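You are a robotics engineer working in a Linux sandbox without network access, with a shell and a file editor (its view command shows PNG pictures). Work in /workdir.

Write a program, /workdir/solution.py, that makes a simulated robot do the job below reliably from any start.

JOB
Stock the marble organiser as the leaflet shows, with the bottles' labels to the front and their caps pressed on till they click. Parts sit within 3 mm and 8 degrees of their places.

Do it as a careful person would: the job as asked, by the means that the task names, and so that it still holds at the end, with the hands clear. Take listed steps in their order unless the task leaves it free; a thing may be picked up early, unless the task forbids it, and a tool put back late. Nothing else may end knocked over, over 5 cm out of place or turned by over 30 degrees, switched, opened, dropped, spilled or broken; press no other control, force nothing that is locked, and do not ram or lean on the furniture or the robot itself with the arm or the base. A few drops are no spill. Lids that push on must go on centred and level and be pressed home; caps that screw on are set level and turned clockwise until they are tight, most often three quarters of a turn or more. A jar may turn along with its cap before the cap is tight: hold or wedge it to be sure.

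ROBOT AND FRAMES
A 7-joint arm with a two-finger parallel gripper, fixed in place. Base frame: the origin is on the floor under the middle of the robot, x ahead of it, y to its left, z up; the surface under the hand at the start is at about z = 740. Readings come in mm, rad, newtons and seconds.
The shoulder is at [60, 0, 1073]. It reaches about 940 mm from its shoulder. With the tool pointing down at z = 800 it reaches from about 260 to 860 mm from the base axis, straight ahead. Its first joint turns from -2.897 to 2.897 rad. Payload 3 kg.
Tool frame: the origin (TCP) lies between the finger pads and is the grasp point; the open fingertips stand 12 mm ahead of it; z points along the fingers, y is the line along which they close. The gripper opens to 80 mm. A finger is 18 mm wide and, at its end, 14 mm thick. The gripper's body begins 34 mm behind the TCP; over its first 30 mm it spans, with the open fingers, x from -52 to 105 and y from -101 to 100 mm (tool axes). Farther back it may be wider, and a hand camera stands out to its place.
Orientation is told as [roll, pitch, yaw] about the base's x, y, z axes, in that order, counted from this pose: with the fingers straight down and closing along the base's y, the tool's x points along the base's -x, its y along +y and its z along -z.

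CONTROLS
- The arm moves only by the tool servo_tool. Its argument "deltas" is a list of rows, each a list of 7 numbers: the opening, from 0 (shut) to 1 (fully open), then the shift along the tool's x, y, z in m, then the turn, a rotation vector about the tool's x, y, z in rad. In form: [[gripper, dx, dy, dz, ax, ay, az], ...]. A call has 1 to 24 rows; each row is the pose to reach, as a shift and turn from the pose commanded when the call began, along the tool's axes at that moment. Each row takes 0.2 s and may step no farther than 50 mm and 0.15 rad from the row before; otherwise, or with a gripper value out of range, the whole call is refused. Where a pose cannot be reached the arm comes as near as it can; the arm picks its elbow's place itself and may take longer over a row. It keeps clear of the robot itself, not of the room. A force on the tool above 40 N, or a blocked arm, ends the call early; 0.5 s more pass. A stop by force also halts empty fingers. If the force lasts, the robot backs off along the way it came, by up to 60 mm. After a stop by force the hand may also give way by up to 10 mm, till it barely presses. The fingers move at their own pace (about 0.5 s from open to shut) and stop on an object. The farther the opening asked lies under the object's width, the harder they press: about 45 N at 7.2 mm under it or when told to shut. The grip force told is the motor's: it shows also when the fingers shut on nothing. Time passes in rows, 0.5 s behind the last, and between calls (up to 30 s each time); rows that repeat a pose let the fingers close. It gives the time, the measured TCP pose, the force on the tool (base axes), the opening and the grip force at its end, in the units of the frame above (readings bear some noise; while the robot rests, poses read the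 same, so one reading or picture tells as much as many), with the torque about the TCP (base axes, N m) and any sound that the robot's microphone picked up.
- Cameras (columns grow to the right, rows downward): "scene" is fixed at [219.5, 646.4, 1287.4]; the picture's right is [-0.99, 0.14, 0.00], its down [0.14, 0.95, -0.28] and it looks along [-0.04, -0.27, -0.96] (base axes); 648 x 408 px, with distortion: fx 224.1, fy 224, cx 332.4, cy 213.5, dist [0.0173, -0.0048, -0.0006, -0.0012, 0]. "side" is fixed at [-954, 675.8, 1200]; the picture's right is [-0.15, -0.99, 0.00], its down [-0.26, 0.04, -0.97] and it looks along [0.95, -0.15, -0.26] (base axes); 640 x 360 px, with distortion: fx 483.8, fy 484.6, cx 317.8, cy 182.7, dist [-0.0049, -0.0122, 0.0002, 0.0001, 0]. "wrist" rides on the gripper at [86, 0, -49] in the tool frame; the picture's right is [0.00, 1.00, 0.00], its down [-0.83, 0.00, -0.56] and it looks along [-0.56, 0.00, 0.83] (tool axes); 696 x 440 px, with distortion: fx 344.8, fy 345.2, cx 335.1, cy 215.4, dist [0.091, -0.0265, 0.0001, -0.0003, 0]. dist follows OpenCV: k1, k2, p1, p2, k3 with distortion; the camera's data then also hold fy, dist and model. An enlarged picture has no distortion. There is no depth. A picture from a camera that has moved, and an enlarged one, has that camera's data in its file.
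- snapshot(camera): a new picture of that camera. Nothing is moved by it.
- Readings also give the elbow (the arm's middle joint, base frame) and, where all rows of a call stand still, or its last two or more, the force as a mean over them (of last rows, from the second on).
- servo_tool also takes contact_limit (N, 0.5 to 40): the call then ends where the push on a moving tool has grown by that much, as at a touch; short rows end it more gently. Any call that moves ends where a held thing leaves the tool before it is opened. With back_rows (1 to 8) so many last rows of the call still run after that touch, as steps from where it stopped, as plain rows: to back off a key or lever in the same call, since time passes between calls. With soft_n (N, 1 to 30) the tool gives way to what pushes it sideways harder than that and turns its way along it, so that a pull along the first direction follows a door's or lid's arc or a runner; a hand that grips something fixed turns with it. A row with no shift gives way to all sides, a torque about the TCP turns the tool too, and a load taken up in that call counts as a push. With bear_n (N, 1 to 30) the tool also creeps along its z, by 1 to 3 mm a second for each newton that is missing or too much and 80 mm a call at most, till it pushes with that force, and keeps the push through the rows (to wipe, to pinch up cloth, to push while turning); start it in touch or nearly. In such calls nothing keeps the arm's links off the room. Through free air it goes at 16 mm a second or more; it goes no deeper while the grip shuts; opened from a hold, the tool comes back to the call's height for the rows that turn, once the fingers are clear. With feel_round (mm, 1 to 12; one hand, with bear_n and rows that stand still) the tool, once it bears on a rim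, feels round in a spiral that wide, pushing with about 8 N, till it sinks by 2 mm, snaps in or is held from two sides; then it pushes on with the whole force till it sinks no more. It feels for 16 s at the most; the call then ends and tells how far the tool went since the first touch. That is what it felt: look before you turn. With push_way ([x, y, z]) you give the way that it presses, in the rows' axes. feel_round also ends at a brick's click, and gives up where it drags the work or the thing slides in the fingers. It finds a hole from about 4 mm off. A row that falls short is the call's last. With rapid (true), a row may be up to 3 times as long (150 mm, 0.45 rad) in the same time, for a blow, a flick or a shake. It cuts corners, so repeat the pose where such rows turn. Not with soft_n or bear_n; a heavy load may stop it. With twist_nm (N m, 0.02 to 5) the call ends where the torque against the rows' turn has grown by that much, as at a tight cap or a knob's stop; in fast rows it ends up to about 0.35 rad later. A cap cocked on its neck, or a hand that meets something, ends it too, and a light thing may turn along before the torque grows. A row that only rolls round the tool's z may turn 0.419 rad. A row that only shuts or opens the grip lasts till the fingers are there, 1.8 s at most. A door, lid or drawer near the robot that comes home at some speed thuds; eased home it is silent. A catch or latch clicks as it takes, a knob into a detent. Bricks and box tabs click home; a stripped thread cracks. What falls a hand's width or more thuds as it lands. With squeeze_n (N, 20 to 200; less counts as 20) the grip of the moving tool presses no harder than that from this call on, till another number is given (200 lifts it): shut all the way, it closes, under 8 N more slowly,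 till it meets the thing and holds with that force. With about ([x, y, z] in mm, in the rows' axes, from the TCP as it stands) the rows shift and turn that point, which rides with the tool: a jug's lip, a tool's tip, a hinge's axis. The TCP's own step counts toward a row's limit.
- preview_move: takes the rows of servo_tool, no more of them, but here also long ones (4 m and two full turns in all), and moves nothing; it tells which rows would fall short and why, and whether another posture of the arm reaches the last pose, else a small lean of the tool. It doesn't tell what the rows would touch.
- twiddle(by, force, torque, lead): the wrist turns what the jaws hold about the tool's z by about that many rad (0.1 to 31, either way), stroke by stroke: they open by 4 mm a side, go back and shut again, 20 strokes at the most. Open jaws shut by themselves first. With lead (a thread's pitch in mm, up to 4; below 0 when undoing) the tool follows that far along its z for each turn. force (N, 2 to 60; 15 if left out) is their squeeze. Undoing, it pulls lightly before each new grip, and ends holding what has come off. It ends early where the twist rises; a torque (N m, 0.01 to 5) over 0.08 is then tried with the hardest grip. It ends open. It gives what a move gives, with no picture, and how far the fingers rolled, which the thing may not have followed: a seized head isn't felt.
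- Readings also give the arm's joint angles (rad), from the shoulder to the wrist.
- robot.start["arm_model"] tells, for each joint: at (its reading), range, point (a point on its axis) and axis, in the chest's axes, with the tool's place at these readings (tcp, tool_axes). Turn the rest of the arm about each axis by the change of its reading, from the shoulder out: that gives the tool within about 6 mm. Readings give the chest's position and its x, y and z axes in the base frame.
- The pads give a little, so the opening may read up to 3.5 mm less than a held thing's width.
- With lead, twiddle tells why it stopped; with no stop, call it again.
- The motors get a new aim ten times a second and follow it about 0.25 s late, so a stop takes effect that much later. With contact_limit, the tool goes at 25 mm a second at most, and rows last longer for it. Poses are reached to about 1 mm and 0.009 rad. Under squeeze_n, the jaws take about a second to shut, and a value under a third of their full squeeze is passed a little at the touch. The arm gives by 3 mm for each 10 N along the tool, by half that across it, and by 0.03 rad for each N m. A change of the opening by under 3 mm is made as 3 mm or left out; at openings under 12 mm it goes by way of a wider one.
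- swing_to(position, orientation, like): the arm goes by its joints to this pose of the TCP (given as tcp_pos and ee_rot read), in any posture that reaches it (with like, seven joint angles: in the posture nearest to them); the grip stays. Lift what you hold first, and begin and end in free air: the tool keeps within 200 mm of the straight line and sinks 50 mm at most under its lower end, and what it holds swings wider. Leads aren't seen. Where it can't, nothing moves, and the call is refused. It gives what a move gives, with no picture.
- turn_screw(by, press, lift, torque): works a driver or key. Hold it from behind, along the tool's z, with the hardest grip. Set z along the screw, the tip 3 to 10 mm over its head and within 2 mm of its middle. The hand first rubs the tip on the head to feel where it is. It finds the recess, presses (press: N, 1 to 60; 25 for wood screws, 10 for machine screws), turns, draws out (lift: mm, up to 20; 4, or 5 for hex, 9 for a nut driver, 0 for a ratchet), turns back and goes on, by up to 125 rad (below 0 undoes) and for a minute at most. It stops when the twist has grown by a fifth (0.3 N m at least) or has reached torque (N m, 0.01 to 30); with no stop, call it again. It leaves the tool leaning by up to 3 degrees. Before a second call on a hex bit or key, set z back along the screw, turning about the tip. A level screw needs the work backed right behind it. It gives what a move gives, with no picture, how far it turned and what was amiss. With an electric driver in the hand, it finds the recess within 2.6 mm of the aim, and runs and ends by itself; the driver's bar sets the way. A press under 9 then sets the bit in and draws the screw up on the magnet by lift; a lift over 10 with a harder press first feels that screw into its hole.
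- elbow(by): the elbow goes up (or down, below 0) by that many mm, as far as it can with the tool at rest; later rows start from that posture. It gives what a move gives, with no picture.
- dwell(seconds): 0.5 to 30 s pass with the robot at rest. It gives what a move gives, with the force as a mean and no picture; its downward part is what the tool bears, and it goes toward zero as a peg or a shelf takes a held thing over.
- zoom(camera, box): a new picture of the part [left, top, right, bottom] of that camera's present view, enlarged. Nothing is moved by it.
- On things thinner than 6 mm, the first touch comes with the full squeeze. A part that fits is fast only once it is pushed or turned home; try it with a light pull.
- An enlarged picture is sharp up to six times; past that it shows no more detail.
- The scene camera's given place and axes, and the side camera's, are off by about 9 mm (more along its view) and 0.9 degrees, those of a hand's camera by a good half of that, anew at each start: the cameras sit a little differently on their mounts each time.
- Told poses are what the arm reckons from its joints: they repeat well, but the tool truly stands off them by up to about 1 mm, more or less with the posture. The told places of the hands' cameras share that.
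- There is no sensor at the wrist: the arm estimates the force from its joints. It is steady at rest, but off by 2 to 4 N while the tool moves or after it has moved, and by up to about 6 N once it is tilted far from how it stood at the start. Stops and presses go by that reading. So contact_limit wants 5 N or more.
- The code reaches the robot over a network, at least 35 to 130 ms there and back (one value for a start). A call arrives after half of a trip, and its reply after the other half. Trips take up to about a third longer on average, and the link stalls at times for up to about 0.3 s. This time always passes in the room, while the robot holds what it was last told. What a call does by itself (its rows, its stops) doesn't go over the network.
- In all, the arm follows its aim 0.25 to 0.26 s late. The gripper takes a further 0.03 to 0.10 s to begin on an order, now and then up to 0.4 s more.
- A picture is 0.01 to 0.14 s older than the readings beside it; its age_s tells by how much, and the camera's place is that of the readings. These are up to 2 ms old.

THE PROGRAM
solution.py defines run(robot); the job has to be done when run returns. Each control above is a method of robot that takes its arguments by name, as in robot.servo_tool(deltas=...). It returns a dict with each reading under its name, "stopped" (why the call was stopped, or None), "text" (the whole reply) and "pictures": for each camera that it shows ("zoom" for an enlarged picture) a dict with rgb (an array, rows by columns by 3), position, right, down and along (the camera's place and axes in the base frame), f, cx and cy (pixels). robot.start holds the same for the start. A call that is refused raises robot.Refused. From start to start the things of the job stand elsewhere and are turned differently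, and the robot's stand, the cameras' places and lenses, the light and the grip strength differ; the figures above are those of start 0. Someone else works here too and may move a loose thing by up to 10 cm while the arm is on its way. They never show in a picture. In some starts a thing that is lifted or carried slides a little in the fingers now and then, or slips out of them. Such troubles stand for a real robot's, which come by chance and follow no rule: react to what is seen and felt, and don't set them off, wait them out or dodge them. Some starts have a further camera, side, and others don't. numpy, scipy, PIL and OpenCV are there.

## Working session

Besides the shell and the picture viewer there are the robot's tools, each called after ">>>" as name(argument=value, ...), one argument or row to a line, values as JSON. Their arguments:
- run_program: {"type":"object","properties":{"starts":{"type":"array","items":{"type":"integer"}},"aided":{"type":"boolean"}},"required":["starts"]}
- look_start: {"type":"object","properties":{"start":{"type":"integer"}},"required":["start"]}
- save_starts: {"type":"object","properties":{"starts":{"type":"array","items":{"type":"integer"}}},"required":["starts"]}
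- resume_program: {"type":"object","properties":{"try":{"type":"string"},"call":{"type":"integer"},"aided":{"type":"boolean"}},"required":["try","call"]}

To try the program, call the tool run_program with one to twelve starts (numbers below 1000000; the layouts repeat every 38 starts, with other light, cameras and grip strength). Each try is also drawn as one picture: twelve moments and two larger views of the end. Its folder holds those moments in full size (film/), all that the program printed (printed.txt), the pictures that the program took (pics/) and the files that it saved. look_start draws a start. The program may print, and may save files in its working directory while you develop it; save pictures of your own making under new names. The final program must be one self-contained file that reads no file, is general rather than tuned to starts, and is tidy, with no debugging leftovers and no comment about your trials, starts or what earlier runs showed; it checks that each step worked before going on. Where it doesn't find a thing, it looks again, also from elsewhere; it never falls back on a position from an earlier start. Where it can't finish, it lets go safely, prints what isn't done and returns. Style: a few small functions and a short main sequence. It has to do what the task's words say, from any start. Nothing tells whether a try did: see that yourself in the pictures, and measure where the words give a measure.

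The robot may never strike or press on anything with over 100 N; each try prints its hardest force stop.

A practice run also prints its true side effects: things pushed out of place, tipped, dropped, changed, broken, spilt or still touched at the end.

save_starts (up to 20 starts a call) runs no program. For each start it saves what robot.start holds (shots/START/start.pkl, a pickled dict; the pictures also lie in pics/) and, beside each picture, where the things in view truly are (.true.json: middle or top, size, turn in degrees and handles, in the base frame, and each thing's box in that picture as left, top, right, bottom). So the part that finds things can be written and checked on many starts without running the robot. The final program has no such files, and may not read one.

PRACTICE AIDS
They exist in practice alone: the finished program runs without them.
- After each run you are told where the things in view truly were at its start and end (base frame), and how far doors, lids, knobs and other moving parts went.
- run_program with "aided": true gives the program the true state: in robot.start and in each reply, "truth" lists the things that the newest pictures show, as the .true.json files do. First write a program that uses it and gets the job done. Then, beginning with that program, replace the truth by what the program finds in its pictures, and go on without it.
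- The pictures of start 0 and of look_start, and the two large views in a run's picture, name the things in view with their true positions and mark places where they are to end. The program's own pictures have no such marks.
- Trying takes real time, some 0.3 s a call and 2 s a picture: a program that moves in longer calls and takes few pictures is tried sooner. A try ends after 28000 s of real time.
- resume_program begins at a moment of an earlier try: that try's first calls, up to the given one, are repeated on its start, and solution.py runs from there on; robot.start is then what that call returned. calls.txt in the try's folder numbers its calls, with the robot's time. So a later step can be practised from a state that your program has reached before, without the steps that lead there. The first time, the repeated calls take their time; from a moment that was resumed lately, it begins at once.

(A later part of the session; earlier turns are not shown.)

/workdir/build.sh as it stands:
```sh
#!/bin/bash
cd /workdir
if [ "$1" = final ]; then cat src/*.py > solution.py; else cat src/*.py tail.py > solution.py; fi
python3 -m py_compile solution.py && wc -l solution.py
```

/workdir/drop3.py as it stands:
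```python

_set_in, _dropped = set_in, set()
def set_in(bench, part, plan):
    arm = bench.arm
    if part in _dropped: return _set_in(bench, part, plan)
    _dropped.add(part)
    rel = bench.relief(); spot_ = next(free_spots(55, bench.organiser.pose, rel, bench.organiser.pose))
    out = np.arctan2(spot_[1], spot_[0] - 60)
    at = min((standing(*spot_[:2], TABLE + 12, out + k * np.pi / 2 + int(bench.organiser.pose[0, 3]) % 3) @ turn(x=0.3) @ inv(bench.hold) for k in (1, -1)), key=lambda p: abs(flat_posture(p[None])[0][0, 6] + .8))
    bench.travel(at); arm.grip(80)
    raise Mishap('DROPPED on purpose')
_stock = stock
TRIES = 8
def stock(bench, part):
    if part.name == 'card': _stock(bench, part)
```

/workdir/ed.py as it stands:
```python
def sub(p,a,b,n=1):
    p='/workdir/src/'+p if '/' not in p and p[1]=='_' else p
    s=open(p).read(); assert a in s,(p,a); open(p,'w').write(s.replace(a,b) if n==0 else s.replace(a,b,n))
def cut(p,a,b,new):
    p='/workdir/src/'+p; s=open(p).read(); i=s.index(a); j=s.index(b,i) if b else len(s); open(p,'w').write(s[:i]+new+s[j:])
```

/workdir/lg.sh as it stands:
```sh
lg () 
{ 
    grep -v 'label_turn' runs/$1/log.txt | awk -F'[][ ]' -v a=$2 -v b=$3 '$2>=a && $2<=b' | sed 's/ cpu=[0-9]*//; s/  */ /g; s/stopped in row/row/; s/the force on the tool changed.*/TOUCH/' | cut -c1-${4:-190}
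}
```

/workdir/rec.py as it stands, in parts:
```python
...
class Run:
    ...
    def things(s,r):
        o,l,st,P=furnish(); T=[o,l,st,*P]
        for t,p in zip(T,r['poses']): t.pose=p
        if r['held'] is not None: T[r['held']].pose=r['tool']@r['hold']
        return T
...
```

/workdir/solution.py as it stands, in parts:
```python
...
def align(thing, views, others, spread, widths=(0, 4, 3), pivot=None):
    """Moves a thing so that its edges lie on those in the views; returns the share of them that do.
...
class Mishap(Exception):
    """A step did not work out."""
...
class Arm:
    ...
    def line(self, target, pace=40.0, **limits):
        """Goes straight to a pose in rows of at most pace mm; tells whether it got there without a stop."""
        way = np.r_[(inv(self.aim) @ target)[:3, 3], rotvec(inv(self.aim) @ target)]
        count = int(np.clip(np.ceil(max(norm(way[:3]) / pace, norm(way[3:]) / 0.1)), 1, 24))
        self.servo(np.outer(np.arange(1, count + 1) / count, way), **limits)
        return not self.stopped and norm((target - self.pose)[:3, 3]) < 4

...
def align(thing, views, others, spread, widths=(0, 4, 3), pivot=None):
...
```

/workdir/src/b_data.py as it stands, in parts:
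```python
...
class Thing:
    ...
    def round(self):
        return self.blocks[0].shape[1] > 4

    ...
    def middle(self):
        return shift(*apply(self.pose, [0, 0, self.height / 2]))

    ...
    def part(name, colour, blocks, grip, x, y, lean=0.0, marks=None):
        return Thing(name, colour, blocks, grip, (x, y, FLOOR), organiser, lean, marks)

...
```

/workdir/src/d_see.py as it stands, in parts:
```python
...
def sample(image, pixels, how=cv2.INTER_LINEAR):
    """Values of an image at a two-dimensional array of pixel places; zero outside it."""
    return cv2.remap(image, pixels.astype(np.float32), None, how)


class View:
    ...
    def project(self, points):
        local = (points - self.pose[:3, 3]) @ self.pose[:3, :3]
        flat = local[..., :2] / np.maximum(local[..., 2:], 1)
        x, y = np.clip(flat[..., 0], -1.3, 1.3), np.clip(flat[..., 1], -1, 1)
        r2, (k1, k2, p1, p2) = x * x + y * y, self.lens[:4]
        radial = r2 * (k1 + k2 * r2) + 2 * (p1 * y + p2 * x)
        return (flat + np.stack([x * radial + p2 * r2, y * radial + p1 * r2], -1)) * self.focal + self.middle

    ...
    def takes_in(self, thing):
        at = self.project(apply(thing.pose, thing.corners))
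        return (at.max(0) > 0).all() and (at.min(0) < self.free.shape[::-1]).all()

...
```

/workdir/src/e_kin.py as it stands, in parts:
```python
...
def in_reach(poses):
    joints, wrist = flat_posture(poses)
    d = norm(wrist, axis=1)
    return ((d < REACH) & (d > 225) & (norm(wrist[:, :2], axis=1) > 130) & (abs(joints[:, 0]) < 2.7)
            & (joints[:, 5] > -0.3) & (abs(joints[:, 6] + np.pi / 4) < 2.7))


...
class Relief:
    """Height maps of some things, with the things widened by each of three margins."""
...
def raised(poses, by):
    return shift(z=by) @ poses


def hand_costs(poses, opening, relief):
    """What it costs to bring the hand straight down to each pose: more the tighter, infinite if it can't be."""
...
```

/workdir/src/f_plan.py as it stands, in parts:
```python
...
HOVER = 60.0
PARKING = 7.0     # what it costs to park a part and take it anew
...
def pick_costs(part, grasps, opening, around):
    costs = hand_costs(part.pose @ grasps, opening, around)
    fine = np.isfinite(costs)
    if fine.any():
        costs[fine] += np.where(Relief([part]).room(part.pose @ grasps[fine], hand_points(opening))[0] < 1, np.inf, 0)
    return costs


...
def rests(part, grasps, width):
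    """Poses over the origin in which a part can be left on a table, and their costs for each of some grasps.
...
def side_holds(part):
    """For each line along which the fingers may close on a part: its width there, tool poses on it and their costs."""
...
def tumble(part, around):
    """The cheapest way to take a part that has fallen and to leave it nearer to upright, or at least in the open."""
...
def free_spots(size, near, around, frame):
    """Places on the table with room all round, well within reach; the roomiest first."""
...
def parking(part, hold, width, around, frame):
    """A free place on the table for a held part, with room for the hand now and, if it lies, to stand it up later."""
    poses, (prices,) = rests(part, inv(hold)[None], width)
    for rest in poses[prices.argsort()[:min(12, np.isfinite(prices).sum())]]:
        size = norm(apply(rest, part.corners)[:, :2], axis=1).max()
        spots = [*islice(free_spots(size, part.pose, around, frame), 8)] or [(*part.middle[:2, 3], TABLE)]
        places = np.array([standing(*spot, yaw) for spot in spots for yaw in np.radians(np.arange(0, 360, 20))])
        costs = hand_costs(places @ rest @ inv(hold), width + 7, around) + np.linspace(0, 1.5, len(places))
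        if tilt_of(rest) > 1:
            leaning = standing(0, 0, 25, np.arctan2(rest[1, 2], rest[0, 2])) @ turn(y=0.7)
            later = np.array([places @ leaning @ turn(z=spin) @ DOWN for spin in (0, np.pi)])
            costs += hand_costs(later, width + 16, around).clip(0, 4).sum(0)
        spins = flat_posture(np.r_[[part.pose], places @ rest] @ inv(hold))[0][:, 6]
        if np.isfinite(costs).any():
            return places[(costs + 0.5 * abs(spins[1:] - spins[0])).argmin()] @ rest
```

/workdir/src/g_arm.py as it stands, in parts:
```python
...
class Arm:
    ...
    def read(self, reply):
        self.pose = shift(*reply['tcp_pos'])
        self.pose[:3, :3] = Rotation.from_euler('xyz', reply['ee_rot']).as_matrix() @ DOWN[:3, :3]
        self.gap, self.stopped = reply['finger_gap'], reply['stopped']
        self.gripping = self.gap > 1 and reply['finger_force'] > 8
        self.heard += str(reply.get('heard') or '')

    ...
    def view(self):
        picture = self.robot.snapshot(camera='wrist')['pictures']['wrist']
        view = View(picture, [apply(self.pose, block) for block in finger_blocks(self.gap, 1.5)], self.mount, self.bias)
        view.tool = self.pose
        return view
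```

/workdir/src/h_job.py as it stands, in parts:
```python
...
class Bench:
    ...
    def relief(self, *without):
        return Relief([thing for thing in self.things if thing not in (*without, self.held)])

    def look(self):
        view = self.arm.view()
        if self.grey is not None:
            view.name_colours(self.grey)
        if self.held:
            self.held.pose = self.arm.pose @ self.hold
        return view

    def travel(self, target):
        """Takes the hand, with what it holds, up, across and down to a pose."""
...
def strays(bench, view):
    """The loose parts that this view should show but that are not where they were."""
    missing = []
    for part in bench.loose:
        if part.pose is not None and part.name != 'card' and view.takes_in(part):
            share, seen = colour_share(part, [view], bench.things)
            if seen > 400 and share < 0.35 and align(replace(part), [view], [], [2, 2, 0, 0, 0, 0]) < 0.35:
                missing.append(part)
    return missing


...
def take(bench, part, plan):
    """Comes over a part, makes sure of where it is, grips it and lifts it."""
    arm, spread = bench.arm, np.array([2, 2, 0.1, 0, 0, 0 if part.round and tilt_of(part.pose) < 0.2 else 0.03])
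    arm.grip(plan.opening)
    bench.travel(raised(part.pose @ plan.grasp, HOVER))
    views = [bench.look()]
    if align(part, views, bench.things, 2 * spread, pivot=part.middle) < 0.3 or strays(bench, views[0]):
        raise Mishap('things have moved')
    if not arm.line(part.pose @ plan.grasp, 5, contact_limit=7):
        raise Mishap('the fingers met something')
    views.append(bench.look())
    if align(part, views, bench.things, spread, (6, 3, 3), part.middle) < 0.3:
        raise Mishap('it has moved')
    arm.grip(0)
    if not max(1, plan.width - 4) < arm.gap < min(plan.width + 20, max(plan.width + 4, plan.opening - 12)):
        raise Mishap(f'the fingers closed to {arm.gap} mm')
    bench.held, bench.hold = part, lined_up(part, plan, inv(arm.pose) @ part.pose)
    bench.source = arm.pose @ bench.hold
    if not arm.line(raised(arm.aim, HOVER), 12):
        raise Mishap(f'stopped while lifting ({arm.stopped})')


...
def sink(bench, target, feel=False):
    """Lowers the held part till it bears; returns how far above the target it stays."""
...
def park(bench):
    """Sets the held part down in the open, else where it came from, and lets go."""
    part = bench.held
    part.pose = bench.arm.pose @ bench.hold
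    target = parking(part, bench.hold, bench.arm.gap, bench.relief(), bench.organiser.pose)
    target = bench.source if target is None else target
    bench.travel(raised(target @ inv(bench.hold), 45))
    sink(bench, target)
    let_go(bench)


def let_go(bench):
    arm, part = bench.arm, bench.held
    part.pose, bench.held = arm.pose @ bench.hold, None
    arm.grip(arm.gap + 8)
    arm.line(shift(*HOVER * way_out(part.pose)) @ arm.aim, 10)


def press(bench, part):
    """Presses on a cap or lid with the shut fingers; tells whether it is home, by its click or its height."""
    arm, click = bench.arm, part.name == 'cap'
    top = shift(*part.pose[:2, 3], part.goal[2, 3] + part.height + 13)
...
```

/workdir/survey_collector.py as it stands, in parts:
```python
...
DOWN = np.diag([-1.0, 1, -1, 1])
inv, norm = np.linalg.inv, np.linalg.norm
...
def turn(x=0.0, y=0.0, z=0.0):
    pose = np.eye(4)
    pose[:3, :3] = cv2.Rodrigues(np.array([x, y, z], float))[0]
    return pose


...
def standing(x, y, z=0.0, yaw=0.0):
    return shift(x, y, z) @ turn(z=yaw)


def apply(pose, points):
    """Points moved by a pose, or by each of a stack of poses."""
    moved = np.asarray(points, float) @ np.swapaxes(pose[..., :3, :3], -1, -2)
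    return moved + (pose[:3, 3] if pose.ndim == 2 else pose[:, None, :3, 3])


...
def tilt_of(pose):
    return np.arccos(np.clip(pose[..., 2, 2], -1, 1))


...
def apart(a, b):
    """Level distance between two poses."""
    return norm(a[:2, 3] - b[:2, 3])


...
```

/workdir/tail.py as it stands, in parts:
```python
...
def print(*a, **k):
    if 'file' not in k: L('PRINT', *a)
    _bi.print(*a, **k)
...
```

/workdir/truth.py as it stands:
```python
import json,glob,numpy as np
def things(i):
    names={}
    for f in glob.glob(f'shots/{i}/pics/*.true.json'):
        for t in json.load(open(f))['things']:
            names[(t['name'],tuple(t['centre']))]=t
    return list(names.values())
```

View /workdir/v/a.png

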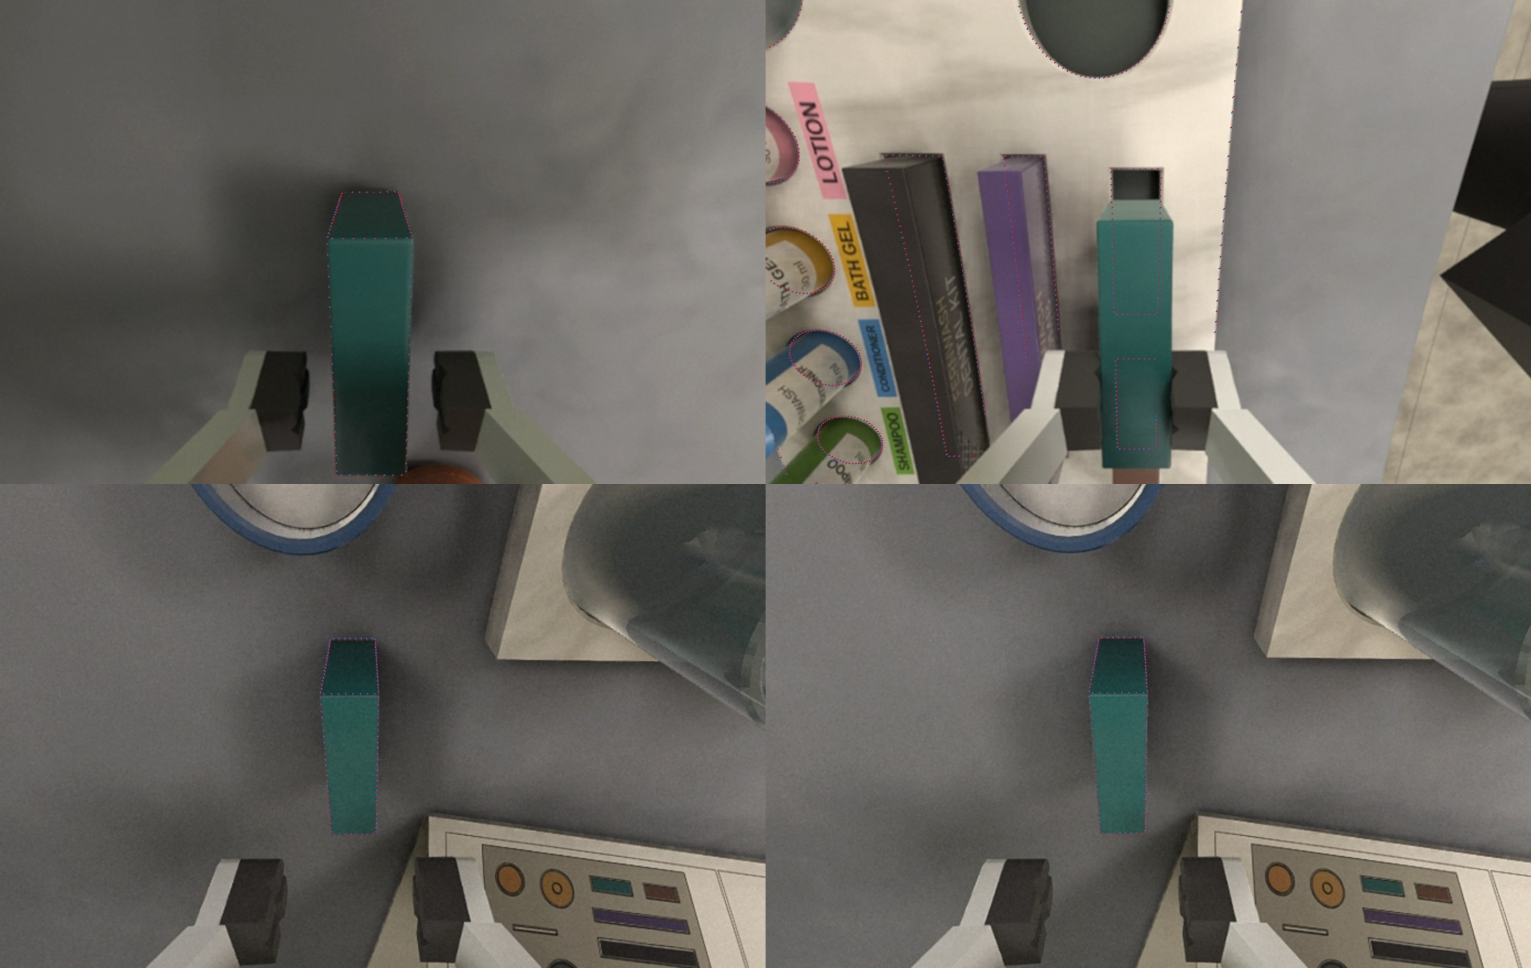

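```bash
cd /workdir && python3 - <<'E'
from ed import *
sub('h_job.py',"""        if part.pose is not None and part.name != 'card' and view.takes_in(part):
""","""        if part.pose is not None and part.name != 'card' and sample(view.free, view.project(part.middle[None, None, :3, 3])):
""")
E
. ./lg.sh; lg 023_start14 65 69 170 | tail -9;  lg 023_start14 86 91 170 | tail -12;  lg 023_start14 225 240 170; lg 023_start12 64 68 170 | tail -9
```

```text
[65 t=150] TAKE card
[66 t=156] servo 1 {'squeeze_n': 20} [575.5 10.8 871.2] [ 0.2 -0.1 151.3] F [2.2 2.2 0.8] gap 80.0 0.1 
[67 t=158] swing 0 [539.5 18.3 859.9] [ 0.2 -29.9 61. ] F [3.1 3. 0.4] gap 80.0 0.0 
[68 t=159] servo 3 [539.5 19.2 814.4] [ 0.1 -29.9 61.2] F [2.6 2.7 1. ] gap 80.0 0.1 
[69 t=159] snapshot wrist
[69 t=159] align#10 card n=1 s=0.75 d=[ 0.4 0.5 -0.1] rv[-0. -0. 0.1] -> [558.1 52.7 740.8] rv[ 87.9 -22.3 -22.6]
[69 t=159] strays -> ['bath gel bottle']
[69 t=159] PRINT card: things have moved
[69 t=159] RECOVER
[86 t=197] any_way_up -> card n=8 s=0.86 mid [544.3 27.8 741. ] tilt 90 low -1 TRUE off [ 0.3 -0.2 0. ] tilt 90
[86 t=197] find -> card mid [544.3 27.8 741. ] tilt 90 low -1 TRUE off [ 0.3 -0.2 0. ] tilt 90
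[86 t=197] tumble -> tool tilt 24 grasp [ 0. 13.8 49. ] rpy[ 0. 66. 90.] width 64 open 80
[86 t=197] TAKE card
[87 t=203] servo 1 {'squeeze_n': 20} [576. 10.5 871. ] [ 0.2 -0.1 151.1] F [3.4 3. 1.4] gap 80.0 0.1 
[88 t=205] swing 0 [533.6 9.4 834.6] [ 0.4 -24.2 61.1] F [4.4 2. 1.2] gap 80.0 0.2 
[89 t=206] servo 2 [533.8 8.9 814.7] [ 0.4 -24.2 61. ] F [4.5 1.2 1. ] gap 80.0 0.1 
[90 t=206] snapshot wrist
[90 t=206] align#11 card n=1 s=0.73 d=[ 0.7 0.6 -0.2] rv[0. 0. 0.2] -> [558.3 52.9 740.8] rv[ 88.2 -22.1 -22.7]
[91 t=210] servo 13 {'contact_limit': 7} [535. 9.3 755.1] [ 0.4 -24.2 61. ] F [2.1 1.9 2.4] gap 80.0 0.0 STOP row 13: TOUCH
[91 t=210] PRINT card: the fingers met something
[91 t=210] RECOVER
[225 t=528] snapshot wrist
[225 t=528] any_way_up -> card n=16 s=0.78 mid [544.6 27.8 741.2] tilt 90 low -1 TRUE off [ 0.6 -0.2 0.2] tilt 90
[225 t=528] find -> card mid [544.6 27.8 741.2] tilt 90 low -1 TRUE off [ 0.6 -0.2 0.2] tilt 90
[225 t=528] tumble -> tool tilt 30 grasp [ 0. 14. 38.] rpy[ 0. 60. 90.] width 64 open 80
[225 t=528] TAKE card
[226 t=535] servo 1 {'squeeze_n': 20} [513.1 44.1 873.6] [ 0. 0. -28.8] F [2.6 1.7 0.5] gap 80.0 0.0 
[227 t=539] swing 0 [540. 18.8 834.7] [ 1.1 -30. 60.9] F [2.4 1.9 0.5] gap 80.0 0.0 
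[228 t=540] servo 1 [540.4 18.1 814.8] [ 0.9 -29.9 60.9] F [2.1 1.7 1. ] gap 80.0 0.0 
[229 t=540] snapshot wrist
[229 t=540] align#20 card n=1 s=0.86 d=[ 0.3 0.5 -0.2] rv[-0. -0. 0.1] -> [558.2 52.7 741. ] rv[ 88.1 -21.9 -22.9]
[230 t=543] servo 13 {'contact_limit': 7} [540.6 19.3 756. ] [ 0.7 -29.8 61.1] F [3.4 1.8 1.2] gap 80.0 0.1 
[231 t=543] snapshot wrist
[231 t=543] align#21 card n=2 s=0.69 d=[-0. 0. 0.1] rv[-0. -0. -0.1] -> [558.2 52.7 741.1] rv[ 88.1 -21.9 -23. ]
[232 t=545] servo 1 {'squeeze_n': 20} [540.3 19.1 755.7] [ 0.5 -30. 61.2] F [4.6 3. 3. ] gap 62.9 17.8 
[233 t=547] servo 6 [539.4 19.4 814.6] [ 0.6 -30. 61.1] F [2. 1.5 1.3] gap 62.9 17.7 
[233 t=547] PARK
[233 t=547] parking -> [547.7 46.1 740. ] rv[ 0. 0. 50.] tilt 0 tool tilt 60
[234 t=549] servo 5 [539.5 19.9 910. ] [ 0.6 -30. 61.2] F [2.6 0.7 2.2] gap 62.9 18.0 
[235 t=553] servo 17 [ 563.9 61.3 1074.3] [-37.6 14.9 90. ] F [ 2.6 3.4 -0.7] gap 62.9 17.8 
[236 t=556] servo 16 [536.4 55.2 910.2] [ 0.2 60.1 140.2] F [ 3. 3.4 -0.8] gap 62.9 18.3 
[237 t=558] servo 5 [536.4 55.2 823. ] [ 0.1 60.1 140.1] F [ 0.8 3.3 -1.5] gap 62.9 17.7 
[237 t=558] SINK
[238 t=559] servo 2 [536. 54.7 808.1] [ 0.1 60. 140.1] F [ 1.3 2.9 -1.4] gap 62.9 18.4 
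[238 t=559] resid [-0.47 -0.8 0.02]
[239 t=561] servo 4 {'contact_limit': 7} [536.5 56.8 792.7] [ 0.1 60. 140.1] F [ 1.9 2.3 -0.5] gap 62.9 18.1 
[239 t=561] resid [-0.44 0.49 -0.38]
[240 t=564] servo 13 {'contact_limit': 6} [537.1 56.2 777.2] [ 0.1 60. 140.1] F [ 2.9 3.9 -1.1] gap 62.9 18.2 STOP row 13: TOUCH
[240 t=564] resid [ 0.16 -0.11 -0. ]
[240 t=564] sink -> -0.878388573505049
[64 t=140] tumble -> tool tilt 1 grasp [ -0. -11. 28.7] rpy[ 90. -90. 0.] width 64 open 80
[64 t=140] TAKE card
[65 t=146] servo 1 {'squeeze_n': 20} [451.3 641.3 871.1] [ 0.1 0. 153.1] F [-0.5 0.2 1.2] gap 80.1 0.0 
[66 t=149] swing 0 [419.9 658. 811.8] [-0.3 -0.5 62.9] F [0.3 1.5 1.7] gap 80.1 0.0 
[67 t=149] snapshot wrist
[67 t=149] align#10 card n=1 s=0.74 d=[ 0.2 0.3 -0.2] rv[-0. 0. -0.] -> [407.3 633.2 740.6] rv[-87.7 20.9 -21.4]
[68 t=152] servo 13 {'contact_limit': 7} [420.5 658.9 752.6] [-0.3 -0.6 63. ] F [-1. -1.3 1.2] gap 80.1 0.0 STOP row 13: TOUCH
[68 t=152] PRINT card: the fingers met something
[68 t=152] RECOVER
```

```bash
cd /workdir && cat t30.py | head -50; cat > t44.py <<'E'
from rec import *
import dev
exec(''.join(open(f).read() for f in sorted(glob.glob('src/*.py')) if f[4] in 'fgh'))
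R=Run('runs/023_start12'); r=[r for r in R.rec if 'take' in r['stack']][-3]
T=R.things(r); card=T[3+14]; print(r['call'],card.pose, card.middle[:3,3])
around=Relief([t for t in T if t is not card])
for t in T:
    if t.pose is not None and apart(t.pose,card.pose)<330: print(t.name,(inv(T[0].pose)@t.middle)[:3,3])
for width,grasps,costs in side_holds(card):
    rc=rests(card,grasps,width)[1].min(1); pc=pick_costs(card,grasps,min(80,width+16),around)
    tl=np.degrees(tilt_of(card.pose@grasps@DOWN)); reach=in_reach(card.pose@grasps)&in_reach(raised(card.pose@grasps,HOVER))
    up=rc<13
    print(width,len(grasps),'upright',up.sum(),'in reach',(up&reach).sum(),'free',(up&np.isfinite(pc)).sum(),'best',(costs+rc+pc).min(), (costs+rc+pc)[up].min(initial=99))
E
python3 t44.py
```

```text
exec(open('dev.py').read().replace("'abcde'","'abcdef'"))
OO=pickle.load(open('org2.pkl','rb'))
def settle(part,pose,c):
    H=lambda p: (lambda z:apply(p,[0,0,part.centre])[2]-z)(replace(part,pose=p).lowest)
    p=pose
    for d in (.002,-.002):
        while H(turn(*c*d)@p)<H(p)-1e-4: p=turn(*c*d)@p
    q=replace(part,pose=p)
    return shift(*(replace(part,pose=pose).middle[:2,3]-q.middle[:2,3]),TABLE-q.lowest)@p
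rng=np.random.default_rng(int(sys.argv[1]))
for n in range(int(sys.argv[2])):
    i=rng.integers(38); k=rng.choice(eval(sys.argv[3]))
    org,leaf,stand,parts=furnish(); known=[org,leaf,stand]+parts; t0=time.time()
    x,y,a=OO[i]; org.pose=standing(x,y,740,a); T=true_things(i)
    for j,t in T.items(): parts[j].pose=t.pose
    if parts[k].pose is None: parts[k].pose=parts[4].pose
    stand.pose=raised(parts[14].pose,-4)
    for p in parts[:k]: p.pose=p.goal
    part=parts[k]; start=part.pose; rel=Relief([t for t in known if t is not part])
    rest={0:turn(y=np.pi/2),1:turn(x=np.pi/2),2:turn(x=np.pi)}[rng.choice(3,p=[.1,.8,.1] if not part.round else [.5,0,.5] if part.closure else [1,0,0] if part.labelled else [.8,0,.2])]
    if k==17: rest=turn(y=np.radians(142))
    if k in (0,1,2,3,4,5,6,7,8,9,15,16,18): rest=rest@turn(z=rng.uniform(0,6))
    for _ in range(200):
        u=rng.uniform(0,.8); c=start[:2,3]*(1-u)+part.goal[:2,3]*u+rng.normal(0,25,2); part.pose=standing(*c,0,rng.uniform(0,6.3))@rest; part.pose=raised(part.pose,TABLE-part.lowest)
        cells=rel.cells(apply(part.pose,skin(part.blocks))); h=rel.maps[0][cells[:,1],cells[:,0]]
        if h.max()==0: break
        if h.max()<759 and h.min()>750: part.pose=raised(part.pose,18); break
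    out=[f"L{i} {part.name} t{np.degrees(tilt_of(part.pose)):.0f} z{part.lowest-740:.0f} r{norm(part.middle[:2,3]-[60,0]):.0f}:"]
    for it in range(7):
        if tilt_of(part.pose)<.1: break
        p=tumble(part,rel)
        if p is None: out.append('NOPLAN'); break
        tgt=parking(part,inv(p.hold),p.width,rel,org.pose)
        if tgt is None: out.append('NOPARK'); break
        out.append(f"[{np.degrees(tilt_of(part.pose@p.grasp@DOWN)):.0f}>{np.degrees(tilt_of(tgt@p.grasp@DOWN)):.0f} t{np.degrees(tilt_of(tgt)):.0f}]")
        part.pose=settle(part,tgt,(tgt@p.grasp)[:3,1])
    else: out.append('LOOP')
    print(*out,f'{time.time()-t0:.0f}s',flush=True)
210 [[ -0.77  -0.    -0.64 425.72]
 [ -0.64   0.     0.77 619.47]
 [ -0.     1.    -0.   740.99]
 [  0.     0.     0.     1.  ]] [407.85 640.83 740.96]
organiser [-0.  0.  9.]
leaflet [-93.83 262.99 137.5 ]
shampoo bottle [-299.95   22.97   33.5 ]
conditioner bottle [-279.15  -55.87   33.5 ]
bath gel bottle [-426.9   -37.98   33.5 ]
lotion bottle [-357.92   30.95   33.5 ]
cap [-223.28  -45.      7.7 ]
cap [-349.06  -57.01    7.7 ]
cap [-338.95 -114.24    7.7 ]
comb [-472.01   76.14   20.  ]
card [-264.79  161.43    0.96]
cotton pad jar [  4.14 159.92  21.6 ]Traceback (most recent call last):
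  File "/workdir/t44.py", line 10, in <module>
    rc=rests(card,grasps,width)[1].min(1); pc=pick_costs(card,grasps,min(80,width+16),around)
                                              ~~~~~~~~~~^^^^^^^^^^^^^^^^^^^^^^^^^^^^^^^^^^^^^
  File "<string>", line 34, in pick_costs
  File "<string>", line 637, in hand_costs
NameError: name 'HOVER' is not defined
```

```bash
cd /workdir && sed -i "s/^exec(''.join(open(f).read() for f in sorted(glob.glob('src\/\*.py')) if f\[4\] in 'fgh'))/exec(''.join(open(f).read() for f in sorted(glob.glob('src\/*.py')) if f[4] in 'fgh'),dev.__dict__); from dev import */" t44.py && python3 t44.py | tail -5
```

```text
cotton pad jar [  4.14 159.92  21.6 ]
64.0 2100 upright 430 in reach 0 free 0 best 17.66361290368388 99.0
64.0 2100 upright 145 in reach 0 free 0 best 17.368679642828383 99.0
55.7 2100 upright 0 in reach 0 free 0 best 17.326825793171235 99.0
55.7 2100 upright 0 in reach 0 free 0 best 17.4461522098409 99.0
```

```bash
cd /workdir && cat >> t44.py <<'E'
p=tumble(card,around); hold=inv(p.hold); part=card; width=p.width; frame=T[0].pose
poses,(prices,)=rests(part,inv(hold)[None],width)
for k in prices.argsort()[:3]:
    rest=poses[k]; size=norm(apply(rest,part.corners)[:,:2],axis=1).max()
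    spots=[*islice(free_spots(size,part.pose,around,frame),8)]
    print(prices[k],np.degrees(tilt_of(rest)),size,np.array(spots)[:,:2].round().tolist())
    places=np.array([standing(*spot,yaw) for spot in spots for yaw in np.radians(np.arange(0,360,20))])
    costs=hand_costs(places@rest@inv(hold),width+7,around)
    leaning=standing(0,0,25,np.arctan2(rest[1,2],rest[0,2]))@turn(y=.7)
    later=np.array([places@leaning@turn(z=spin)@DOWN for spin in (0,np.pi)])
    c2=hand_costs(later,width+16,around)
    print(np.isfinite(costs).reshape(-1,18).sum(1),np.isfinite(c2).any(0).reshape(-1,18).sum(1),(np.isfinite(c2).any(0)&np.isfinite(costs)).reshape(-1,18).sum(1))
print(parking(card,hold,width,around,frame))
E
python3 t44.py | tail -11
```

```text
55.7 2100 upright 0 in reach 0 free 0 best 17.4461522098409 99.0
15.289535742772882 90.0 42.40799944213516 [[407.0, 640.0], [332.0, 672.0], [757.0, -113.0], [534.0, 555.0], [470.0, 598.0], [364.0, 576.0], [226.0, 417.0], [258.0, 682.0]]
[16 11 16 10 15 12 11  5] [ 6  2 10  5  8  5  4  0] [6 1 9 3 8 2 4 0]
15.289535742772882 90.0 42.40799944213516 [[407.0, 640.0], [332.0, 672.0], [757.0, -113.0], [534.0, 555.0], [470.0, 598.0], [364.0, 576.0], [226.0, 417.0], [258.0, 682.0]]
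[16  7 15  7 15 10  9  5] [ 6  2 10  5  8  5  4  0] [6 1 9 3 8 2 3 0]
15.958977625162046 90.0 42.301906735894114 [[407.0, 640.0], [332.0, 672.0], [757.0, -113.0], [534.0, 555.0], [470.0, 598.0], [364.0, 576.0], [226.0, 417.0], [258.0, 682.0]]
[16  6 15  7 14 10  8  6] [ 6  2 10  5  8  5  4  0] [6 1 9 3 7 2 3 0]
[[ -0.76   0.08  -0.64 424.59]
 [ -0.64   0.07   0.77 618.64]
 [  0.1    0.99   0.   744.84]
 [  0.     0.     0.     1.  ]]
```

```bash
cd /workdir && python3 - <<'E'
from ed import *
sub('f_plan.py',"""            leaning = standing(0, 0, 25, np.arctan2(rest[1, 2], rest[0, 2])) @ turn(y=0.7)
            later = np.array([places @ leaning @ turn(z=spin) @ DOWN for spin in (0, np.pi)])
            costs += hand_costs(later, width + 16, around).clip(0, 4).sum(0)
""","""            later = standing(0, 0, 25, np.arctan2(rest[1, 2], rest[0, 2])) @ turn(y=0.75) @ DOWN
            costs += hand_costs(places @ later, width + 16, around).clip(0, 2 * PARKING)
""")
sub('h_job.py',"""    part = bench.held
    part.pose = bench.arm.pose @ bench.hold
    target = parking(part, bench.hold, bench.arm.gap, bench.relief(), bench.organiser.pose)
    target = bench.source if target is None else target
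    bench.travel(raised(target @ inv(bench.hold), 45))
    sink(bench, target)
""","""    arm, part = bench.arm, bench.held
    part.pose = arm.pose @ bench.hold
    target = parking(part, bench.hold, arm.gap, bench.relief(), bench.organiser.pose)
    target = bench.source if target is None else target
    bench.travel(raised(target @ inv(bench.hold), 45))
    if align(part, [bench.look()], [], [3, 0, 3, 0, 0.12, 0], (0, 4, 3), arm.pose) > 0.5:
        bench.hold = inv(arm.pose) @ part.pose
    sink(bench, target)
""")
sub('h_job.py',"""    if not arm.line(part.pose @ plan.grasp, 5, contact_limit=7):
        raise Mishap('the fingers met something')
""","""    arm.line(part.pose @ plan.grasp, 5, contact_limit=7)
    if norm((part.pose @ plan.grasp - arm.pose)[:3, 3]) > 3.5:
        raise Mishap('the fingers met something')
""")
E
./build.sh && cat drop3.py >> solution.py
```

```text
1540 solution.py
```

>>> run_program(
  starts=[12,14,34,5,9],
  aided=true,
)

```text
start 12: the program ran to its end; ended at 614 s after 297 calls; force stops 0; side effects: none; picture: runs/025_start12/film.png
truly, at the start (base frame, mm): small shampoo bottle middle [285.0, 568.0, 774.0], turned -34.0 degrees; small conditioner bottle middle [244.0, 497.0, 774.0], turned -116.0 degrees; small bath gel bottle middle [152.0, 615.0, 774.0], turned -48.0 degrees; small lotion bottle middle [249.0, 614.0, 774.0], turned 22.0 degrees; dental kit carton middle [50.0, 630.0, 757.0], turned -118.0 degrees; comb carton middle [201.0, 727.0, 760.0], turned -111.0 degrees; shower cap carton middle [329.0, 243.0, 766.0], turned -48.0 degrees; sewing kit carton middle [714.0, 211.0, 762.0], turned -129.0 degrees; smoked glass middle [718.0, 87.0, 779.0], turned -3.0 degrees; smoked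 glass middle [579.0, 112.0, 779.0], turned 151.0 degrees; cotton pad jar middle [596.0, 449.0, 762.0], turned 67.0 degrees; bamboo lid middle [806.0, 133.0, 752.0], turned -88.0 degrees; bath salts jar middle [706.0, 319.0, 767.0], turned 64.0 degrees; cork stopper middle [615.0, -10.0, 750.0], turned -59.0 degrees; welcome card middle [774.0, 32.0, 772.0], turned 45.0 degrees; black bottle cap middle [88.0, 509.0, 748.0], turned -22.0 degrees
truly, at the end (base frame, mm): small shampoo bottle middle [285.0, 568.0, 774.0], turned -34.0 degrees; small conditioner bottle middle [244.0, 497.0, 774.0], turned -116.0 degrees; small bath gel bottle middle [152.0, 615.0, 774.0], turned -48.0 degrees; small lotion bottle middle [249.0, 614.0, 774.0], turned 22.0 degrees; dental kit carton middle [50.0, 630.0, 757.0], turned -118.0 degrees; comb carton middle [201.0, 727.0, 760.0], turned -111.0 degrees; shower cap carton middle [329.0, 243.0, 766.0], turned -48.0 degrees; sewing kit carton middle [714.0, 211.0, 762.0], turned -129.0 degrees; smoked glass middle [718.0, 87.0, 779.0], turned -3.0 degrees; smoked glass middle [579.0, 112.0, 779.0], turned 151.0 degrees; cotton pad jar middle [596.0, 449.0, 762.0], turned 67.0 degrees; bamboo lid middle [806.0, 133.0, 752.0], turned -88.0 degrees; bath salts jar middle [706.0, 319.0, 767.0], turned 64.0 degrees; cork stopper middle [615.0, -10.0, 750.0], turned -59.0 degrees; welcome card middle [756.0, -113.0, 741.0], turned 160.0 degrees; black bottle cap middle [88.0, 509.0, 748.0], turned -22.0 degrees
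card: DROPPED on purpose
solution.py:1499: UserWarning: Gimbal lock detected. Setting third angle to zero since it is not possible to uniquely determine all angles.
  out = show(r, *a, **k)
card: things have moved
Not done: shampoo bottle, conditioner bottle, bath gel bottle, lotion bottle, cap, cap, cap, cap, glass, glass, dental kit, comb, shower cap, sewing kit, card, cotton pad jar, bath salts jar, bamboo lid, cork
calls 297 sim 613.8 cpu 115

start 14: the program ran to its end; ended at 773 s after 329 calls; force stops 0; side effects: none; picture: runs/025_start14/film.png
truly, at the start (base frame, mm): small shampoo bottle middle [387.0, -224.0, 774.0], turned -111.0 degrees; small conditioner bottle middle [478.0, -318.0, 774.0], turned 111.0 degrees; small bath gel bottle middle [530.0, -78.0, 774.0], turned -141.0 degrees; small lotion bottle middle [470.0, -151.0, 774.0], turned -41.0 degrees; dental kit carton middle [685.0, -135.0, 757.0], turned 124.0 degrees; comb carton middle [598.0, -241.0, 760.0], turned 76.0 degrees; shower cap carton middle [-23.0, -550.0, 766.0], turned -43.0 degrees; sewing kit carton middle [92.0, -781.0, 762.0], turned -148.0 degrees; smoked glass middle [363.0, -810.0, 779.0], turned 116.0 degrees; smoked glass middle [64.0, -714.0, 779.0], turned -112.0 degrees; cotton pad jar middle [-129.0, -726.0, 762.0], turned 54.0 degrees; bamboo lid middle [-149.0, -617.0, 752.0], turned -12.0 degrees; bath salts jar middle [202.0, -692.0, 767.0], turned 127.0 degrees; cork stopper middle [49.0, -403.0, 750.0], turned 162.0 degrees; welcome card middle [-39.0, -704.0, 772.0], turned -45.0 degrees; black bottle cap middle [588.0, -65.0, 748.0], turned -159.0 degrees
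truly, at the end (base frame, mm): small shampoo bottle middle [387.0, -224.0, 774.0], turned -111.0 degrees; small conditioner bottle middle [478.0, -318.0, 774.0], turned 111.0 degrees; small bath gel bottle middle [530.0, -78.0, 774.0], turned -141.0 degrees; small lotion bottle middle [470.0, -151.0, 774.0], turned -41.0 degrees; dental kit carton middle [685.0, -135.0, 757.0], turned 124.0 degrees; comb carton middle [598.0, -241.0, 760.0], turned 76.0 degrees; shower cap carton middle [-23.0, -550.0, 766.0], turned -43.0 degrees; sewing kit carton middle [92.0, -781.0, 762.0], turned -148.0 degrees; smoked glass middle [363.0, -810.0, 779.0], turned 116.0 degrees; smoked glass middle [64.0, -714.0, 779.0], turned -112.0 degrees; cotton pad jar middle [-129.0, -726.0, 762.0], turned 54.0 degrees; bamboo lid middle [-149.0, -617.0, 752.0], turned -12.0 degrees; bath salts jar middle [202.0, -692.0, 767.0], turned 127.0 degrees; cork stopper middle [49.0, -403.0, 750.0], turned 162.0 degrees; welcome card middle [510.0, 19.0, 741.0], turned 150.0 degrees; black bottle cap middle [588.0, -65.0, 748.0], turned -159.0 degrees
card: DROPPED on purpose
card: it is not to be seen
card: there is no room to grip it
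Not done: shampoo bottle, conditioner bottle, bath gel bottle, lotion bottle, cap, cap, cap, cap, glass, glass, dental kit, comb, shower cap, sewing kit, card, cotton pad jar, bath salts jar, bamboo lid, cork
calls 329 sim 772.7 cpu 163

start 34: the program ran to its end; ended at 235 s after 121 calls; force stops 0; side effects: none; picture: runs/025_start34/film.png
truly, at the start (base frame, mm): small shampoo bottle middle [595.0, 237.0, 774.0], turned -61.0 degrees; small conditioner bottle middle [486.0, 208.0, 774.0], turned -157.0 degrees; small bath gel bottle middle [622.0, 377.0, 774.0], turned -120.0 degrees; small lotion bottle middle [460.0, 332.0, 774.0], turned -39.0 degrees; dental kit carton middle [582.0, 517.0, 757.0], turned -152.0 degrees; comb carton middle [816.0, 278.0, 760.0], turned 103.0 degrees; shower cap carton middle [488.0, -231.0, 766.0], turned 1.0 degrees; sewing kit carton middle [611.0, -245.0, 762.0], turned 26.0 degrees; smoked glass middle [465.0, -551.0, 779.0], turned 67.0 degrees; smoked glass middle [680.0, -504.0, 779.0], turned 48.0 degrees; cotton pad jar middle [702.0, -234.0, 762.0], turned 114.0 degrees; bamboo lid middle [557.0, -341.0, 752.0], turned -25.0 degrees; bath salts jar middle [380.0, -189.0, 767.0], turned -61.0 degrees; cork stopper middle [383.0, -98.0, 750.0], turned 17.0 degrees; welcome card middle [520.0, -425.0, 772.0], turned 0.0 degrees; black bottle cap middle [355.0, 288.0, 748.0], turned -94.0 degrees
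truly, at the end (base frame, mm): small shampoo bottle middle [595.0, 237.0, 774.0], turned -61.0 degrees; small conditioner bottle middle [486.0, 208.0, 774.0], turned -157.0 degrees; small bath gel bottle middle [622.0, 377.0, 774.0], turned -120.0 degrees; small lotion bottle middle [460.0, 332.0, 774.0], turned -39.0 degrees; dental kit carton middle [582.0, 517.0, 757.0], turned -152.0 degrees; comb carton middle [816.0, 278.0, 760.0], turned 103.0 degrees; shower cap carton middle [488.0, -231.0, 766.0], turned 1.0 degrees; sewing kit carton middle [611.0, -245.0, 762.0], turned 26.0 degrees; smoked glass middle [465.0, -551.0, 779.0], turned 67.0 degrees; smoked glass middle [680.0, -504.0, 779.0], turned 48.0 degrees; cotton pad jar middle [702.0, -234.0, 762.0], turned 114.0 degrees; bamboo lid middle [557.0, -341.0, 752.0], turned -25.0 degrees; bath salts jar middle [380.0, -189.0, 767.0], turned -61.0 degrees; cork stopper middle [383.0, -98.0, 750.0], turned 17.0 degrees; welcome card middle [535.0, -98.0, 774.0], turned -90.0 degrees; black bottle cap middle [355.0, 288.0, 748.0], turned -94.0 degrees
card: stopped on the way (stopped in row 12: the held thing left the tool; the commanded pose is now the measured one)
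card: stopped while lifting (stopped in row 5: the held thing left the tool; the commanded pose is now the measured one)
Not done: shampoo bottle, conditioner bottle, bath gel bottle, lotion bottle, cap, cap, cap, cap, glass, glass, dental kit, comb, shower cap, sewing kit, cotton pad jar, bath salts jar, bamboo lid, cork
calls 121 sim 235.3 cpu 42

start 5: the program ran to its end; ended at 463 s after 170 calls; force stops 0; side effects: none; picture: runs/025_start5/film.png
truly, at the start (base frame, mm): small shampoo bottle middle [226.0, 566.0, 774.0], turned -10.0 degrees; small conditioner bottle middle [322.0, 578.0, 774.0], turned -126.0 degrees; small bath gel bottle middle [124.0, 714.0, 774.0], turned -35.0 degrees; small lotion bottle middle [143.0, 600.0, 774.0], turned 11.0 degrees; dental kit carton middle [251.0, 694.0, 757.0], turned 146.0 degrees; comb carton middle [396.0, 740.0, 760.0], turned 89.0 degrees; shower cap carton middle [523.0, 134.0, 766.0], turned 155.0 degrees; sewing kit carton middle [667.0, 383.0, 762.0], turned -147.0 degrees; smoked glass middle [750.0, 276.0, 779.0], turned -31.0 degrees; smoked glass middle [890.0, 245.0, 779.0], turned -126.0 degrees; cotton pad jar middle [702.0, 134.0, 762.0], turned -46.0 degrees; bamboo lid middle [614.0, 63.0, 752.0], turned -62.0 degrees; bath salts jar middle [665.0, -6.0, 767.0], turned 75.0 degrees; cork stopper middle [570.0, 189.0, 750.0], turned -49.0 degrees; welcome card middle [739.0, 67.0, 772.0], turned 45.0 degrees; black bottle cap middle [83.0, 505.0, 748.0], turned -78.0 degrees
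truly, at the end (base frame, mm): small shampoo bottle middle [226.0, 566.0, 774.0], turned -10.0 degrees; small conditioner bottle middle [322.0, 578.0, 774.0], turned -126.0 degrees; small bath gel bottle middle [124.0, 714.0, 774.0], turned -35.0 degrees; small lotion bottle middle [143.0, 600.0, 774.0], turned 11.0 degrees; dental kit carton middle [251.0, 694.0, 757.0], turned 146.0 degrees; comb carton middle [396.0, 740.0, 760.0], turned 89.0 degrees; shower cap carton middle [523.0, 134.0, 766.0], turned 155.0 degrees; sewing kit carton middle [667.0, 383.0, 762.0], turned -147.0 degrees; smoked glass middle [750.0, 276.0, 779.0], turned -31.0 degrees; smoked glass middle [890.0, 245.0, 779.0], turned -126.0 degrees; cotton pad jar middle [702.0, 134.0, 762.0], turned -46.0 degrees; bamboo lid middle [614.0, 63.0, 752.0], turned -62.0 degrees; bath salts jar middle [665.0, -6.0, 767.0], turned 75.0 degrees; cork stopper middle [570.0, 189.0, 750.0], turned -49.0 degrees; welcome card middle [22.0, 653.0, 741.0], turned 62.0 degrees; black bottle cap middle [83.0, 505.0, 748.0], turned -78.0 degrees
card: DROPPED on purpose
card: it is not to be seen
card: it is not to be seen
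card: it is not to be seen
Not done: shampoo bottle, conditioner bottle, bath gel bottle, lotion bottle, cap, cap, cap, cap, glass, glass, dental kit, comb, shower cap, sewing kit, card, cotton pad jar, bath salts jar, bamboo lid, cork
calls 170 sim 462.9 cpu 139

start 9: the program ran to its end; ended at 332 s after 159 calls; force stops 0; side effects: none; picture: runs/025_start9/film.png
truly, at the start (base frame, mm): small shampoo bottle middle [458.0, -167.0, 774.0], turned -86.0 degrees; small conditioner bottle middle [388.0, -195.0, 774.0], turned 150.0 degrees; small bath gel bottle middle [571.0, -213.0, 774.0], turned -138.0 degrees; small lotion bottle middle [467.0, -272.0, 774.0], turned -141.0 degrees; dental kit carton middle [318.0, -126.0, 757.0], turned -132.0 degrees; comb carton middle [709.0, -304.0, 760.0], turned -54.0 degrees; shower cap carton middle [188.0, -238.0, 766.0], turned 91.0 degrees; sewing kit carton middle [86.0, -674.0, 762.0], turned -127.0 degrees; smoked glass middle [-16.0, -820.0, 779.0], turned 163.0 degrees; smoked glass middle [-129.0, -705.0, 779.0], turned -63.0 degrees; cotton pad jar middle [285.0, -650.0, 762.0], turned 59.0 degrees; bamboo lid middle [34.0, -573.0, 752.0], turned 151.0 degrees; bath salts jar middle [173.0, -623.0, 767.0], turned 78.0 degrees; cork stopper middle [315.0, -745.0, 750.0], turned 152.0 degrees; welcome card middle [-39.0, -704.0, 772.0], turned -45.0 degrees; black bottle cap middle [567.0, -62.0, 748.0], turned -123.0 degrees
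truly, at the end (base frame, mm): small shampoo bottle middle [458.0, -167.0, 774.0], turned -86.0 degrees; small conditioner bottle middle [388.0, -195.0, 774.0], turned 150.0 degrees; small bath gel bottle middle [571.0, -213.0, 774.0], turned -138.0 degrees; small lotion bottle middle [467.0, -272.0, 774.0], turned -141.0 degrees; dental kit carton middle [318.0, -126.0, 757.0], turned -132.0 degrees; comb carton middle [709.0, -304.0, 760.0], turned -54.0 degrees; shower cap carton middle [188.0, -238.0, 766.0], turned 91.0 degrees; sewing kit carton middle [86.0, -674.0, 762.0], turned -127.0 degrees; smoked glass middle [-16.0, -820.0, 779.0], turned 163.0 degrees; smoked glass middle [-129.0, -705.0, 779.0], turned -63.0 degrees; cotton pad jar middle [285.0, -650.0, 762.0], turned 59.0 degrees; bamboo lid middle [34.0, -573.0, 752.0], turned 151.0 degrees; bath salts jar middle [173.0, -623.0, 767.0], turned 78.0 degrees; cork stopper middle [315.0, -745.0, 750.0], turned 152.0 degrees; welcome card middle [202.0, -482.0, 774.0], turned -135.0 degrees; black bottle cap middle [567.0, -62.0, 748.0], turned -123.0 degrees
card: DROPPED on purpose
Not done: shampoo bottle, conditioner bottle, bath gel bottle, lotion bottle, cap, cap, cap, cap, glass, glass, dental kit, comb, shower cap, sewing kit, cotton pad jar, bath salts jar, bamboo lid, cork
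calls 159 sim 331.6 cpu 60
```

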